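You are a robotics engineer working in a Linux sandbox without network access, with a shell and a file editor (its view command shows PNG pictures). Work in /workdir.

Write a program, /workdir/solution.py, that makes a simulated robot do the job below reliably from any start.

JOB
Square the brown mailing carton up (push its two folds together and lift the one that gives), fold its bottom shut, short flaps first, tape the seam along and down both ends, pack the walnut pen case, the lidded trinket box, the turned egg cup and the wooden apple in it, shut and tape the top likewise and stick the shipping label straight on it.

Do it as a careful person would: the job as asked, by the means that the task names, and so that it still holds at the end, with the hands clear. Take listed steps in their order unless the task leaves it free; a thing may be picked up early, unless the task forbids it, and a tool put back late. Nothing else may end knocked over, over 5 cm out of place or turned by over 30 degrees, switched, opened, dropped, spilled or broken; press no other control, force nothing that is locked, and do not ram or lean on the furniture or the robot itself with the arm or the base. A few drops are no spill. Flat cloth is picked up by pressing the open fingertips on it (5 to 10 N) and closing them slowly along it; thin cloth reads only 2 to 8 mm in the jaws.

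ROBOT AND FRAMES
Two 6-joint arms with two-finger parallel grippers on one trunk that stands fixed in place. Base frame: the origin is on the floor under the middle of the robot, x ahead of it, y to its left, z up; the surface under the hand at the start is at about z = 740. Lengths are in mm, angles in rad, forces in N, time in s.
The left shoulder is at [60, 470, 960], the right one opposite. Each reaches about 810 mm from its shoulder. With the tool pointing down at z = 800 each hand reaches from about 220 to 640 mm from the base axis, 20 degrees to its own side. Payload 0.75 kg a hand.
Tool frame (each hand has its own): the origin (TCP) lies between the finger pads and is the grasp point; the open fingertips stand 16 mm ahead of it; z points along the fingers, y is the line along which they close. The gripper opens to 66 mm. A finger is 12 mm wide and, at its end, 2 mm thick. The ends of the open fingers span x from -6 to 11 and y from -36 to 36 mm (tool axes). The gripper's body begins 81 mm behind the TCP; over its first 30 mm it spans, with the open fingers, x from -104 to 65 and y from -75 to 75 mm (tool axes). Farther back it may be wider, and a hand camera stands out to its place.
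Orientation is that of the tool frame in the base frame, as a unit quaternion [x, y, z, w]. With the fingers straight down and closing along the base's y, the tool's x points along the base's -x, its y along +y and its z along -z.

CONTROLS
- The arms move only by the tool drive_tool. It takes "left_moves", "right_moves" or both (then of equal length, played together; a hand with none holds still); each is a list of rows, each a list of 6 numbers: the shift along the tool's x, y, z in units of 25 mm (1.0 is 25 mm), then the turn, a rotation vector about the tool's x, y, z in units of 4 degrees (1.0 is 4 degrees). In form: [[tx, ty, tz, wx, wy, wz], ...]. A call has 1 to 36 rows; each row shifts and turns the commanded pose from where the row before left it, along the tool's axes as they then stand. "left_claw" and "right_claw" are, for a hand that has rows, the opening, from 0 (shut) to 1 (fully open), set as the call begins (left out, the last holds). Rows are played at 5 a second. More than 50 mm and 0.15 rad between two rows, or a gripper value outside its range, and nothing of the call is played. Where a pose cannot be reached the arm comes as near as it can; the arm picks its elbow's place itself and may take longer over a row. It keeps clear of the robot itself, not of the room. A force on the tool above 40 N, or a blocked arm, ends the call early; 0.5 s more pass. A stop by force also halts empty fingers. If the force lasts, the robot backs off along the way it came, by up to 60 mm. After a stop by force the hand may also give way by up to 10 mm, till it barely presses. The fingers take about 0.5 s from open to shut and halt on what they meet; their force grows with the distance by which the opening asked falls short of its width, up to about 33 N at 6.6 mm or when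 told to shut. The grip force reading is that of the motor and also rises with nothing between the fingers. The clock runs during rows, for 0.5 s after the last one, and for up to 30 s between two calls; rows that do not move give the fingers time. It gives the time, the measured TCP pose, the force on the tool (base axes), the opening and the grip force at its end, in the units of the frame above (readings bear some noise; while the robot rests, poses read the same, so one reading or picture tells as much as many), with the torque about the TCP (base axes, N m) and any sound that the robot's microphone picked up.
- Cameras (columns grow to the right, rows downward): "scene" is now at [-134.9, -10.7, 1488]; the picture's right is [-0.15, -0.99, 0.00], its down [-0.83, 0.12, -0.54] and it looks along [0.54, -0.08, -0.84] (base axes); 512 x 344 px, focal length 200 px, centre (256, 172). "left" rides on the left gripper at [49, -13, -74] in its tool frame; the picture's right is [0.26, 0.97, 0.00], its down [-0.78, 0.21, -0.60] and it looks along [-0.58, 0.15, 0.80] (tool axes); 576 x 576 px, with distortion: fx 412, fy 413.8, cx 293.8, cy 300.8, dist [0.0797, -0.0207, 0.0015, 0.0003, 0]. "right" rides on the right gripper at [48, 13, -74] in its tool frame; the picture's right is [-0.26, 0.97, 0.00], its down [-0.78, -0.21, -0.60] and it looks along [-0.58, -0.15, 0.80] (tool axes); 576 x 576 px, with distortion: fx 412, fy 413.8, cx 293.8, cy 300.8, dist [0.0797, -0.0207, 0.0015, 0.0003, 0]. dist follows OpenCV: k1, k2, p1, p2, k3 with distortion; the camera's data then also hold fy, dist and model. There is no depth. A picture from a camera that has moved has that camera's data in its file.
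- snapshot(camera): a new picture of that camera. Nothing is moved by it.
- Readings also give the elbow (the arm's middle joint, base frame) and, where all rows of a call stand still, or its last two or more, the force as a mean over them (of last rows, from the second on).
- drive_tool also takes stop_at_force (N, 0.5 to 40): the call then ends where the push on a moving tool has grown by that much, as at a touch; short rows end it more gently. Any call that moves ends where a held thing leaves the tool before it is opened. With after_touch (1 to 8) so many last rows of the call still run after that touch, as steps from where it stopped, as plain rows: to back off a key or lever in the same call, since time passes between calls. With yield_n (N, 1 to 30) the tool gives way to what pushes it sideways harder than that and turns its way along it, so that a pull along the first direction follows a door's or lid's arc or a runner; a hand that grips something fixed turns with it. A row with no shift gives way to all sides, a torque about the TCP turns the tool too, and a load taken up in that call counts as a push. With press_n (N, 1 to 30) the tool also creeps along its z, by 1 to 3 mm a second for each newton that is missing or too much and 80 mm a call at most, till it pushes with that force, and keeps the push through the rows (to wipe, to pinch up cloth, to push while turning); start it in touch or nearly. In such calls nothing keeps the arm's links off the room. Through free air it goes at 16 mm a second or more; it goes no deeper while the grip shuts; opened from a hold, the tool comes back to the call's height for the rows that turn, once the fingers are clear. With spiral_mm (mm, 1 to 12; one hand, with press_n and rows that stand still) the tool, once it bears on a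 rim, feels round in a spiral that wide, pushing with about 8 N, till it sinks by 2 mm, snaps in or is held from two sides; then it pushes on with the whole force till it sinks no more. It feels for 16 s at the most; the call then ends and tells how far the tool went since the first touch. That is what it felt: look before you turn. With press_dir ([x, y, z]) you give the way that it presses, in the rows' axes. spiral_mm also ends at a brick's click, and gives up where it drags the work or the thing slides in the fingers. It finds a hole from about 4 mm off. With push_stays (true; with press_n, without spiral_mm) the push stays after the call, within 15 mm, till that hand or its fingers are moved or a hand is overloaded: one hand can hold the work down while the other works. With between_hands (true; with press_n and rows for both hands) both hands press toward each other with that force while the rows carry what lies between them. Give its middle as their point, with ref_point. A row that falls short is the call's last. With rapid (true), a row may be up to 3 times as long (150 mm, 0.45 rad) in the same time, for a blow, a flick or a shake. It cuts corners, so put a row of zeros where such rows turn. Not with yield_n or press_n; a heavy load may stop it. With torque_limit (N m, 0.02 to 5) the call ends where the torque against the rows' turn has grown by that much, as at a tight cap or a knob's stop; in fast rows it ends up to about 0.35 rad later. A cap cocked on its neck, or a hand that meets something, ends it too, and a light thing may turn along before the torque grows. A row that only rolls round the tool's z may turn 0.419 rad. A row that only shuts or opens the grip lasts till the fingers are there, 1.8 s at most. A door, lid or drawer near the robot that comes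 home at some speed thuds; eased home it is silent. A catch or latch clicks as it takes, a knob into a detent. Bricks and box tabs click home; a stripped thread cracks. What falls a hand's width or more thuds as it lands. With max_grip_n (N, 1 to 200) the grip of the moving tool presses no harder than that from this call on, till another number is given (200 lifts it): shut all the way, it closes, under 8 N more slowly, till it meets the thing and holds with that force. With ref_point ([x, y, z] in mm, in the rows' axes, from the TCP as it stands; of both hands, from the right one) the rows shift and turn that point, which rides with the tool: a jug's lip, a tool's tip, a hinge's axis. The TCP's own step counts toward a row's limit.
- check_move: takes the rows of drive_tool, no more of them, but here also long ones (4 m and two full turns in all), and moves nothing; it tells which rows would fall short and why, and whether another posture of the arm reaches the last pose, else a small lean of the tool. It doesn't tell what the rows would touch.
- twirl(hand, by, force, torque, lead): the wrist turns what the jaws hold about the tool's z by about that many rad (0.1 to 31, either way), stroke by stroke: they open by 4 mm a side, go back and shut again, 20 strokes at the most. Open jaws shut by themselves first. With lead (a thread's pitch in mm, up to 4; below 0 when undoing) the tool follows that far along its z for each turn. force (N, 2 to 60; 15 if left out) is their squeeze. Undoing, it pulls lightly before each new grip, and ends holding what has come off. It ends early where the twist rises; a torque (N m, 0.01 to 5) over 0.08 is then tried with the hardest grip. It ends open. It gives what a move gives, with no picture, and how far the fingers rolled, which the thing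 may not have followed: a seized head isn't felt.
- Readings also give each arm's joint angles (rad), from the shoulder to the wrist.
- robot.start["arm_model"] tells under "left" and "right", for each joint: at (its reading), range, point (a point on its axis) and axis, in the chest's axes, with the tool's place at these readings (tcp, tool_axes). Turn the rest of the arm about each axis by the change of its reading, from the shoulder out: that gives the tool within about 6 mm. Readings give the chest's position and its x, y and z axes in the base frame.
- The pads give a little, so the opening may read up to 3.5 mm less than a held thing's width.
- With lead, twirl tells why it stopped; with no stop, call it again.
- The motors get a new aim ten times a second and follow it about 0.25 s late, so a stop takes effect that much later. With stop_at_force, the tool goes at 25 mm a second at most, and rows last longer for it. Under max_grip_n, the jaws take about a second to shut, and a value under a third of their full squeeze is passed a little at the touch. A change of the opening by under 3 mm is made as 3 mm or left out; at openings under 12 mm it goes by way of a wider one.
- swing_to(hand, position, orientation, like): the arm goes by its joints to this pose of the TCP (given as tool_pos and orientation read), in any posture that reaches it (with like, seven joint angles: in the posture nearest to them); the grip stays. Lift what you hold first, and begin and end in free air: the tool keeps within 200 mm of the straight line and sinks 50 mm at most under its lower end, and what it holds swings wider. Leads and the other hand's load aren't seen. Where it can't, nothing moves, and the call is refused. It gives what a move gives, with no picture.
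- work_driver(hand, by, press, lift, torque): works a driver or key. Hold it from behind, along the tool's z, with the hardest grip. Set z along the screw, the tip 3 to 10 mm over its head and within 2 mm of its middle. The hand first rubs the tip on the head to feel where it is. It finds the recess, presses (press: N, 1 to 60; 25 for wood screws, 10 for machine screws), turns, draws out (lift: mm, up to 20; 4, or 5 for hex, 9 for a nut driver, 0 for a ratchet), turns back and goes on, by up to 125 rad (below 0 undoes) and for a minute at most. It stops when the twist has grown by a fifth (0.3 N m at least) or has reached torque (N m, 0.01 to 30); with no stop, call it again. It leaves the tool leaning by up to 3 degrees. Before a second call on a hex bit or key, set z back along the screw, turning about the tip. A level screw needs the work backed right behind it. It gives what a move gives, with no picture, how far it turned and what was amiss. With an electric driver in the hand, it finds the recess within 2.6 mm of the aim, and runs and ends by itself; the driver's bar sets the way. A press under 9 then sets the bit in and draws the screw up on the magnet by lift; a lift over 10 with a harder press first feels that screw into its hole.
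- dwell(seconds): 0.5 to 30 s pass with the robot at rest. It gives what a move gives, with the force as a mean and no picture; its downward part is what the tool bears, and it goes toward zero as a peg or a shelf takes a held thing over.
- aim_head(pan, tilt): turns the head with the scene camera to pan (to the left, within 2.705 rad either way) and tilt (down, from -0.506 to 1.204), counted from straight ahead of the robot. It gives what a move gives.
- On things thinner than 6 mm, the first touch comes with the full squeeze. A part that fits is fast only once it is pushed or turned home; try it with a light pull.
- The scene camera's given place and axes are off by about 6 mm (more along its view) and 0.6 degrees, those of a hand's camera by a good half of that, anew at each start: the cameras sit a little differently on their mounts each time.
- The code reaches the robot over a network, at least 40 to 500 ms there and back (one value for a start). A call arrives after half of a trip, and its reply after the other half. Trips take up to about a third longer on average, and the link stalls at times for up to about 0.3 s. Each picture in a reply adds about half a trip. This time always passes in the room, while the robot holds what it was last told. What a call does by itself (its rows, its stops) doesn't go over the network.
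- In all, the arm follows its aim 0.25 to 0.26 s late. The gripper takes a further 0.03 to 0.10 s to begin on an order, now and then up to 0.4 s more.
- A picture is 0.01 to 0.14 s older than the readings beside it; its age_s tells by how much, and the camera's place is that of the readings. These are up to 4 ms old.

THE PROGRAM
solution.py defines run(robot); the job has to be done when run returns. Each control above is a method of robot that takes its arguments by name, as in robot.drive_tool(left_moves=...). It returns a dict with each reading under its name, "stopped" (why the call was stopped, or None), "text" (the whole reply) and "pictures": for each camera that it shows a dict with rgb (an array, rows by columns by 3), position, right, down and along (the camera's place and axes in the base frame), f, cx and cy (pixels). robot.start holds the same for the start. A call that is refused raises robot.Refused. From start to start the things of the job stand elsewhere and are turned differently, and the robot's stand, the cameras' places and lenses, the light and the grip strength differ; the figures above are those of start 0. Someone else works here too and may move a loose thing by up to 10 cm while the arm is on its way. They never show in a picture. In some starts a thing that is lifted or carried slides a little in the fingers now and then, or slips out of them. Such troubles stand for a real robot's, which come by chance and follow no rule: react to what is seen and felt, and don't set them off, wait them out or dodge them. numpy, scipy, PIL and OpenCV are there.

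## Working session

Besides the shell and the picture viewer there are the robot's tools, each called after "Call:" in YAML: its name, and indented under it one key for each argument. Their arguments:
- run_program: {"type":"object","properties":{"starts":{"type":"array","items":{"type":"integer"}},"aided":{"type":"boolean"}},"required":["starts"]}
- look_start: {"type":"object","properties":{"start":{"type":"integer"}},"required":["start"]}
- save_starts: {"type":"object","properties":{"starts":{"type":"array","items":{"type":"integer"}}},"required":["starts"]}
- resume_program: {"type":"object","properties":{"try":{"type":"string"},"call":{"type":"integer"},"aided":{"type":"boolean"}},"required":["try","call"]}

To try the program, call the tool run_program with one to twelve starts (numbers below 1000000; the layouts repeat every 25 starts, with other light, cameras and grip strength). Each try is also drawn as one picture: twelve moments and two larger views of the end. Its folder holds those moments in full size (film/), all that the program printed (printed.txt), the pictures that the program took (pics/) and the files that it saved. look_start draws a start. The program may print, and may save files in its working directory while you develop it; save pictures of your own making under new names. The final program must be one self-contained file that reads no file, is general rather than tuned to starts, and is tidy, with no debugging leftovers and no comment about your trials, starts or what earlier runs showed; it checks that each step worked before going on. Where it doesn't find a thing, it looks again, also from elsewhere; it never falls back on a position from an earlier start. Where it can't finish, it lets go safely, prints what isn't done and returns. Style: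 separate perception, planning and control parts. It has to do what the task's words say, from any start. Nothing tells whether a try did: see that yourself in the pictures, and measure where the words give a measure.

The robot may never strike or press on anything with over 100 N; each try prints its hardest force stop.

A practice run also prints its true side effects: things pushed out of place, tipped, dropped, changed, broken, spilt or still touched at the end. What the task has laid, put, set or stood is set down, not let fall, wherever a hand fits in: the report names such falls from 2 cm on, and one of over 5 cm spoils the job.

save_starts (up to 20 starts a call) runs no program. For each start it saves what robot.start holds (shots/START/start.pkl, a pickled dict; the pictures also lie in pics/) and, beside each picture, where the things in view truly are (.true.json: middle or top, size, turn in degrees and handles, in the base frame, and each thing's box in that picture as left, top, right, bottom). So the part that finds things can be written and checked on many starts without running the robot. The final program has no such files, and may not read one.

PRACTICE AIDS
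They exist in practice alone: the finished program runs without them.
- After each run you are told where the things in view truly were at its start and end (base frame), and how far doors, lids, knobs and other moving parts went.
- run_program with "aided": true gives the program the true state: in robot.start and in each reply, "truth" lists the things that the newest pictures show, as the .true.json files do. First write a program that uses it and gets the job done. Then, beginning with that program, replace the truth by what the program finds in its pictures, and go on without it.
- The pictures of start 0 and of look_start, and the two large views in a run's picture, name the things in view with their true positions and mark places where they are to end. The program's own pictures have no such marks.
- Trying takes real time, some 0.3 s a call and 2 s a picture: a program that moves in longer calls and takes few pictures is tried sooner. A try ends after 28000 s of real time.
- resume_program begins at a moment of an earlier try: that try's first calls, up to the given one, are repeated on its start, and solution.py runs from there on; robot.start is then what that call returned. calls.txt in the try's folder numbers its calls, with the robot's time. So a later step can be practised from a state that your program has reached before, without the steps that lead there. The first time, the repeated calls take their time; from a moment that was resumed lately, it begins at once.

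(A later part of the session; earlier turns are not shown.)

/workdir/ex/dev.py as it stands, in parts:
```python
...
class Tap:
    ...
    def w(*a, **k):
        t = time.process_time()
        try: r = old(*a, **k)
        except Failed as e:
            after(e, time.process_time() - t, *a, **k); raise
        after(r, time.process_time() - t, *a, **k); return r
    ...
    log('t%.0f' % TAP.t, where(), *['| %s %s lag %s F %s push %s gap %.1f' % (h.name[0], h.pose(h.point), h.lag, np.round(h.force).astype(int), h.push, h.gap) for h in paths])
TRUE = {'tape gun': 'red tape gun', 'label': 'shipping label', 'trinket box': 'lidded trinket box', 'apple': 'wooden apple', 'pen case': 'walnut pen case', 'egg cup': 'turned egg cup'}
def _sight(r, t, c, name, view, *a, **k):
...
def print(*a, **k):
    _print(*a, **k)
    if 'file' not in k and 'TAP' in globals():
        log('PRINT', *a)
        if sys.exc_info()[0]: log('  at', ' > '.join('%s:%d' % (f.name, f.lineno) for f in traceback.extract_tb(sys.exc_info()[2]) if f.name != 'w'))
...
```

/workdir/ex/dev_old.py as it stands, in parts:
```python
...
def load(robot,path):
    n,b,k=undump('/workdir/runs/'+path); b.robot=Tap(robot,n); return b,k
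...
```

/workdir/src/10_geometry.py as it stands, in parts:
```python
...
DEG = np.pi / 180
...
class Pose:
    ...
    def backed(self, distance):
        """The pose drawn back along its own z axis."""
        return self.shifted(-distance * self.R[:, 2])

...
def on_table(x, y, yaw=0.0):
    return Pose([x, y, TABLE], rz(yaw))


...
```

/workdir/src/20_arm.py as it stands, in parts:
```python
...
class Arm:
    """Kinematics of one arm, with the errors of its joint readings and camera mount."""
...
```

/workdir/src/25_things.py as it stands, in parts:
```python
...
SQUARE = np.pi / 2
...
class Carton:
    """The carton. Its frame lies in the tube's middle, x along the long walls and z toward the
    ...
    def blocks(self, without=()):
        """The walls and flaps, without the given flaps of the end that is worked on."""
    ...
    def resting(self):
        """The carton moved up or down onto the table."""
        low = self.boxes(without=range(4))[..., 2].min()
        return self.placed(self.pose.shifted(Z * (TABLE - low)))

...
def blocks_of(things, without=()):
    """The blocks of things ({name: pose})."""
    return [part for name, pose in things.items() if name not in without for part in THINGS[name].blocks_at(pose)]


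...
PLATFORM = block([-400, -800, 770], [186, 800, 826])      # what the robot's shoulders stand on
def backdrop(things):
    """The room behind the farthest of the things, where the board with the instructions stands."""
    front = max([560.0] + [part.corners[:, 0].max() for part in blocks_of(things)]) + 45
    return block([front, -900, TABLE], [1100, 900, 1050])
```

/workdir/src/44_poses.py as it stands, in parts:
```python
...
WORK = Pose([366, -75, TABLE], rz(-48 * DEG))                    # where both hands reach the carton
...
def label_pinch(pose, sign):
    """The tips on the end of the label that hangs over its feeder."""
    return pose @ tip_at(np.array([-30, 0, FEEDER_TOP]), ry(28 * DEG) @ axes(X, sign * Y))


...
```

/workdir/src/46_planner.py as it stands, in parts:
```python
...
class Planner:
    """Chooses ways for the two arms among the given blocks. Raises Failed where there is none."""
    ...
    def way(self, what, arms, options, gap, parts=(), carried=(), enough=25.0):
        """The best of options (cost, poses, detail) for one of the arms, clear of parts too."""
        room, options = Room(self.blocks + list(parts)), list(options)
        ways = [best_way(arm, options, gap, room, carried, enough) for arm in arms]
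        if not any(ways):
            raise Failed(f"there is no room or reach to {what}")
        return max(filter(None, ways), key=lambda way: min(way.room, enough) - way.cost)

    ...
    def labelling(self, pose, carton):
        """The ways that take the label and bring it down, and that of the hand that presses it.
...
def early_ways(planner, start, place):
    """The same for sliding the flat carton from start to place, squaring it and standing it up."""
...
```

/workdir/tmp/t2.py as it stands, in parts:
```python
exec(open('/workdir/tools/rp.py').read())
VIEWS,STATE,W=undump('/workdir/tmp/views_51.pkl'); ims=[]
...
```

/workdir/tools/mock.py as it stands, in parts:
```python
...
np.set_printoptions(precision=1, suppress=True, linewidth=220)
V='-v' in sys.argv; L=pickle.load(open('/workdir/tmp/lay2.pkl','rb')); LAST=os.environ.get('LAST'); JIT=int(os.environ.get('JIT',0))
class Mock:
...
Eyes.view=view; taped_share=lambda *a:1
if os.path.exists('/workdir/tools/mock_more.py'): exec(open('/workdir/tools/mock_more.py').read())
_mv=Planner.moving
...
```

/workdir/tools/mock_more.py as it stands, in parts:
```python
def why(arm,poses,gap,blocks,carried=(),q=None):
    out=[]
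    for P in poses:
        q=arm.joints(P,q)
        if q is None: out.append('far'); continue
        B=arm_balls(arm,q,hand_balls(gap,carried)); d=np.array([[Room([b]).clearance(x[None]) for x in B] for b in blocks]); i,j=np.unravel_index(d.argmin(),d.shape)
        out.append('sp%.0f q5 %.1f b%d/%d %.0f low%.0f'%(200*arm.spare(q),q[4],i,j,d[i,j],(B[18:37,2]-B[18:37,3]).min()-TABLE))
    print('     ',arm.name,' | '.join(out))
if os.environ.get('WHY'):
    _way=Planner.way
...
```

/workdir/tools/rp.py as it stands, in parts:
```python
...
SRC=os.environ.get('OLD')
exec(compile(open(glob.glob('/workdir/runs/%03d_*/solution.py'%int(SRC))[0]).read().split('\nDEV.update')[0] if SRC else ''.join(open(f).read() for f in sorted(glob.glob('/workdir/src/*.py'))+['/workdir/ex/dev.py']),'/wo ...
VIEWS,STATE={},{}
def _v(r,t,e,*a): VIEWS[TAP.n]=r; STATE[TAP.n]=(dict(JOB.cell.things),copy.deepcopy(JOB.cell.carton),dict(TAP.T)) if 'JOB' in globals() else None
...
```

View /workdir/tmp/m.png

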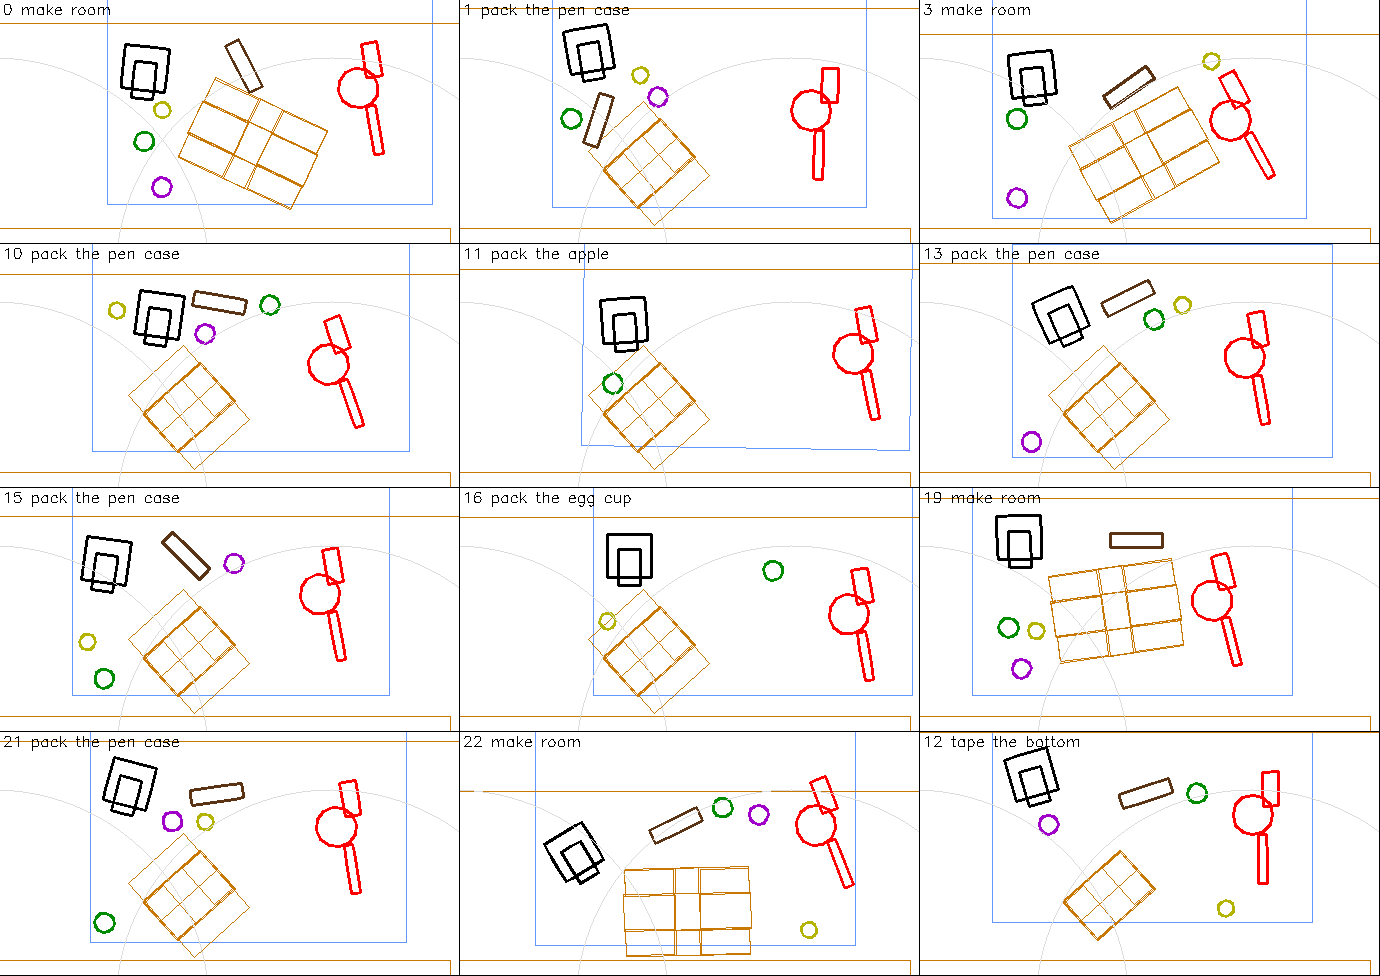

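```bash
cd /workdir && cat > tmp/t4.py <<'E'
exec(open('/workdir/tools/rp.py').read().replace("+['/workdir/ex/dev.py']","").split('VIEWS,STATE')[0])
P=Planner(Arm('left'),Arm('right'),[PLATFORM])
for yaw in (-60,-75,-90,-105,-116):
    print('yaw',yaw,'  y=',list(range(-20,-261,-30)))
    for x in (450,420,390,370,350,330):
        row=[]
        for y in range(-20,-261,-30):
            p=on_table(x,y,yaw*DEG)
            try: w,_=early_ways(P,p,p); k=int(np.argmin([v.room for v in w])); row.append('%s%-3.0f'%('slu'[k],w[k].room))
            except Failed as e: row.append('-'+str(e).split('reach to ')[1][:3])
        print(x,' '.join(row))
E
python3 tmp/t4.py
```

```text
yaw -60   y= [-20, -50, -80, -110, -140, -170, -200, -230, -260]
450 -sto -lif s20  u25  u25  u25  u23  s9   -sto
420 -sto -sto s11  u19  u19  u19  u19  u19  -sto
390 -sto -sto s4   u16  u16  u16  u16  u16  s3  
370 -sto -sto s1   s6   s6   s6   s6   s6   s6  
350 -sto -sto -sto -sto -sto -sto -sto -sto -sto
330 -sto -sto -sto -sto -sto -sto -sto -sto -sto
yaw -75   y= [-20, -50, -80, -110, -140, -170, -200, -230, -260]
450 -lif -lif -lif l16  u22  u22  u22  s12  -sto
420 -lif -lif -lif u19  u19  u19  u19  u19  -sto
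390 -lif -lif u16  u16  u16  u16  u16  u16  s14 
370 -lif -lif s14  u16  u16  u16  u16  u16  u16 
350 -lif -sta -sta -sta -sta -sta -sta -lif -lif
330 -sto -sto -sto -sto -sto -sto -sto -sto -sto
yaw -90   y= [-20, -50, -80, -110, -140, -170, -200, -230, -260]
450 -lif -lif -lif -lif l12  u21  s19  -sto -sto
420 -lif -lif -lif -lif u19  u19  u19  s12  -sto
390 -lif -lif -lif u16  u16  u16  u16  u16  -sto
370 -lif -lif l4   u16  u16  u16  u16  -lif -lif
350 -lif -lif u7   u6   u6   u6   -lif -lif -lif
330 -lif -lif -sta -sta -sta -sta -lif -lif -lif
yaw -105   y= [-20, -50, -80, -110, -140, -170, -200, -230, -260]
450 -lif -lif -lif -lif -lif s0   -sto -sto -sto
420 -lif -lif -lif -lif l10  u19  -sto -sto -sto
390 -lif -lif -lif -lif u18  u18  u18  -sto -sto
370 -lif -lif -lif u16  u16  u16  u16  -lif -sto
350 -lif -lif -lif l10  l10  l10  l10  -lif -sto
330 -lif -lif -lif -lif -lif -lif -lif -lif -lif
yaw -116   y= [-20, -50, -80, -110, -140, -170, -200, -230, -260]
450 -lif -lif -lif -lif -sto -sto -sto -sto -sto
420 -lif -lif -lif -lif -lif -sto -sto -sto -sto
390 -lif -lif -lif -lif l6   l6   -sto -sto -sto
370 -lif -lif -lif -lif -lif -lif -sto -sto -sto
350 -lif -lif -lif -lif -lif -lif -lif -sto -sto
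330 -lif -lif -lif -lif -lif -lif -lif -sto -sto
```

```bash
cd /workdir && cat > tmp/t5.py <<'E'
exec(open('/workdir/tools/rp.py').read().replace("+['/workdir/ex/dev.py']","").split('VIEWS,STATE')[0])
np.set_printoptions(precision=1, suppress=True, linewidth=220)
import pickle
exec(open('/workdir/tools/mock_more.py').read().split('if os.env')[0])
L=pickle.load(open('/workdir/tmp/lay2.pkl','rb')); c=Carton(WORK,SQUARE,np.ones((2,4))*SQUARE).resting()
for s in range(25):
    T={n:on_table(*v) for n,v in L[s]['things'].items()}; P=Planner(Arm('left'),Arm('right'),[PLATFORM,backdrop(T)]+blocks_of({'g':0} and {'tape gun':T['tape gun']}))
    try: w=P.labelling(T['label'],c); print(s,T['label'].p[:2],round(T['label'].yaw/DEG),w[0].arm.name,[round(x.room) for x in w],[round(x.start[4],1) for x in w])
    except Failed:
        print(s,T['label'].p[:2],round(T['label'].yaw/DEG),'FAIL'); pinch=label_pinch(T['label'],1)
        for a in (P.left,P.right): why(a,[pinch.backed(70),pinch],30,P.blocks+c.blocks())
E
python3 tmp/t5.py; cat ex/e24.py
```

```text
0 [596.  50.] -6 left [12, 35, 60] [np.float64(0.8), np.float64(0.3), np.float64(1.3)]
1 [649.  86.] 10 left [25, 36, 60] [np.float64(1.0), np.float64(0.3), np.float64(1.3)]
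2 [599.  88.] 14 FAIL
      left sp68 q5 1.1 b11/18 -11 low86 | sp40 q5 1.0 b11/28 17 low53
      right sp9 q5 0.7 b11/18 -11 low86 | sp-16 q5 0.7 b11/28 17 low53
3 [580. 135.] 6 left [36, 35, 60] [np.float64(0.9), np.float64(0.3), np.float64(1.3)]
4 [598.  80.] 0 left [19, 35, 60] [np.float64(0.8), np.float64(0.3), np.float64(1.3)]
5 [560.   2.] 0 FAIL
      left sp72 q5 1.0 b12/23 -19 low86 | sp39 q5 0.9 b11/19 -16 low53
      right sp61 q5 1.0 b12/18 -19 low86 | sp41 q5 0.9 b11/19 -16 low53
6 [598.  80.] 0 left [19, 35, 60] [np.float64(0.8), np.float64(0.3), np.float64(1.3)]
7 [554. -49.] 7 FAIL
      left sp-0 q5 1.3 b6/23 -19 low86 | far
      right sp114 q5 0.8 b6/18 -19 low86 | sp81 q5 0.7 b9/19 -19 low53
8 [610.  31.] 6 FAIL
      left sp56 q5 1.0 b12/18 -19 low86 | sp20 q5 0.9 b12/28 2 low53
      right sp31 q5 0.8 b12/18 -19 low86 | sp-8 q5 0.8 b12/28 2 low53
9 [638.  89.] 22 FAIL
      left sp19 q5 1.3 b11/18 9 low86 | sp-19 q5 1.2 b12/36 39 low53
      right sp-4 q5 0.5 b11/18 9 low86 | sp-35 q5 0.6 b12/36 39 low53
10 [589.  12.] -8 FAIL
      left sp89 q5 0.8 b12/18 -19 low86 | sp51 q5 0.7 b12/28 2 low53
      right sp19 q5 1.1 b12/18 -19 low86 | sp-12 q5 1.1 b12/28 2 low53
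11 [574.  -9.] 4 FAIL
      left sp48 q5 1.1 b12/18 -19 low86 | sp12 q5 1.0 b11/19 -18 low53
      right sp73 q5 0.9 b12/18 -19 low86 | sp51 q5 0.8 b11/19 -18 low53
12 [669. 131.] 16 left [24, 36, 60] [np.float64(1.0), np.float64(0.3), np.float64(1.3)]
13 [593.  45.] 24 FAIL
      left far | far
      right sp89 q5 0.5 b12/18 -19 low86 | sp40 q5 0.4 b12/28 2 low53
14 [666. 105.] -4 left [53, 36, 60] [np.float64(0.7), np.float64(0.3), np.float64(1.3)]
15 [584. 159.] -8 left [53, 36, 60] [np.float64(0.7), np.float64(0.3), np.float64(1.3)]
16 [598. -20.] 0 FAIL
      left sp46 q5 1.0 b12/18 -19 low86 | sp2 q5 0.9 b11/18 -13 low53
      right sp59 q5 0.9 b12/18 -19 low86 | sp38 q5 0.8 b11/18 -13 low53
17 [618. 109.] -17 left [53, 36, 60] [np.float64(0.5), np.float64(0.3), np.float64(1.3)]
18 [487. 170.] -6 left [38, 36, 60] [np.float64(0.9), np.float64(0.3), np.float64(1.3)]
19 [649. 173.] 2 left [53, 36, 60] [np.float64(0.7), np.float64(0.3), np.float64(1.3)]
20 [598.  80.] 0 left [19, 35, 60] [np.float64(0.8), np.float64(0.3), np.float64(1.3)]
21 [643.  98.] -15 left [53, 36, 60] [np.float64(0.5), np.float64(0.3), np.float64(1.3)]
22 [458. 116.] 31 FAIL
      left sp68 q5 1.5 b6/18 -19 low86 | sp61 q5 1.4 b15/19 -19 low53
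      right sp100 q5 0.6 b6/18 -19 low86 | sp62 q5 0.5 b15/19 -19 low53
23 [586.  14.] 8 FAIL
      left sp46 q5 1.1 b12/18 -19 low86 | sp12 q5 1.0 b11/18 -10 low53
      right sp62 q5 0.8 b12/18 -19 low86 | sp36 q5 0.7 b11/18 -10 low53
24 [598.  80.] 0 left [19, 35, 60] [np.float64(0.8), np.float64(0.3), np.float64(1.3)]
def run(robot):
    b,k=load(robot,'048_start4/ck_label.pkl'); c=k['c']; L,R=b.left,b.right; W=k['W']
    def lab(cam='scene'):
        see(b,c,cam); t=b.robot.T['shipping label']; print(b.robot.n,'label',c.pose.inverse()(W4(t['centre'])),'yaw',t['yaw'],t['tilt'],t['foot_top_z'],L.gap)
    Rm=c.pose.R@ry(-3*DEG)@W4.R.T@W[1].R; y=33
    at=lambda a: tipat(c.pose([50-80*np.cos(a*DEG),y,52.2+2+80*np.sin(a*DEG)]),Rm)
    route(b,L,at(40).shifted(25*Z),c); b.settle(L); lab()
    b.move({L:at(40)},20); lab('left'); b.move({L:[at(a) for a in (30,20,10,3)]},20); b.settle(L); lab('left')
    Rr=c.pose.R@ry(15*DEG)@axes(-Z,X); P=lambda x,dy=0,z=0: tipat(c.pose([x,y+dy,52.2+z]),Rr)
    route(b,R,P(38,0,30),c,gap=30); b.move({R:P(38)},30); b.move({R:P(38)},rows=4,pushes={R:-5*Z}); print(apart(b)); show(b,R); lab('right')
    b.claw(L,8); lab('left'); b.move({L:L.aim.shifted(c.pose.R@[-25,0,2])},15); show(b,L); lab('left'); b.move({L:L.aim.backed(70)}); lab('left'); route(b,L,PARK['left'],c)
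    b.trace({R:P(38)}); save('tacked',b,c=c)
    for x in (10,-15,-42):
        b.move({R:R.aim.shifted(8*Z)},30,pushes={R:0*Z}); b.move({R:P(x,0,8)},50); b.move({R:P(x)},20); b.move({R:P(x)},rows=3,pushes={R:-5*Z}); lab()
    b.move({R:R.aim.shifted(120*Z)},60,pushes={R:0*Z}); lab('right'); b.robot.dwell(seconds=10); lab('right')
```

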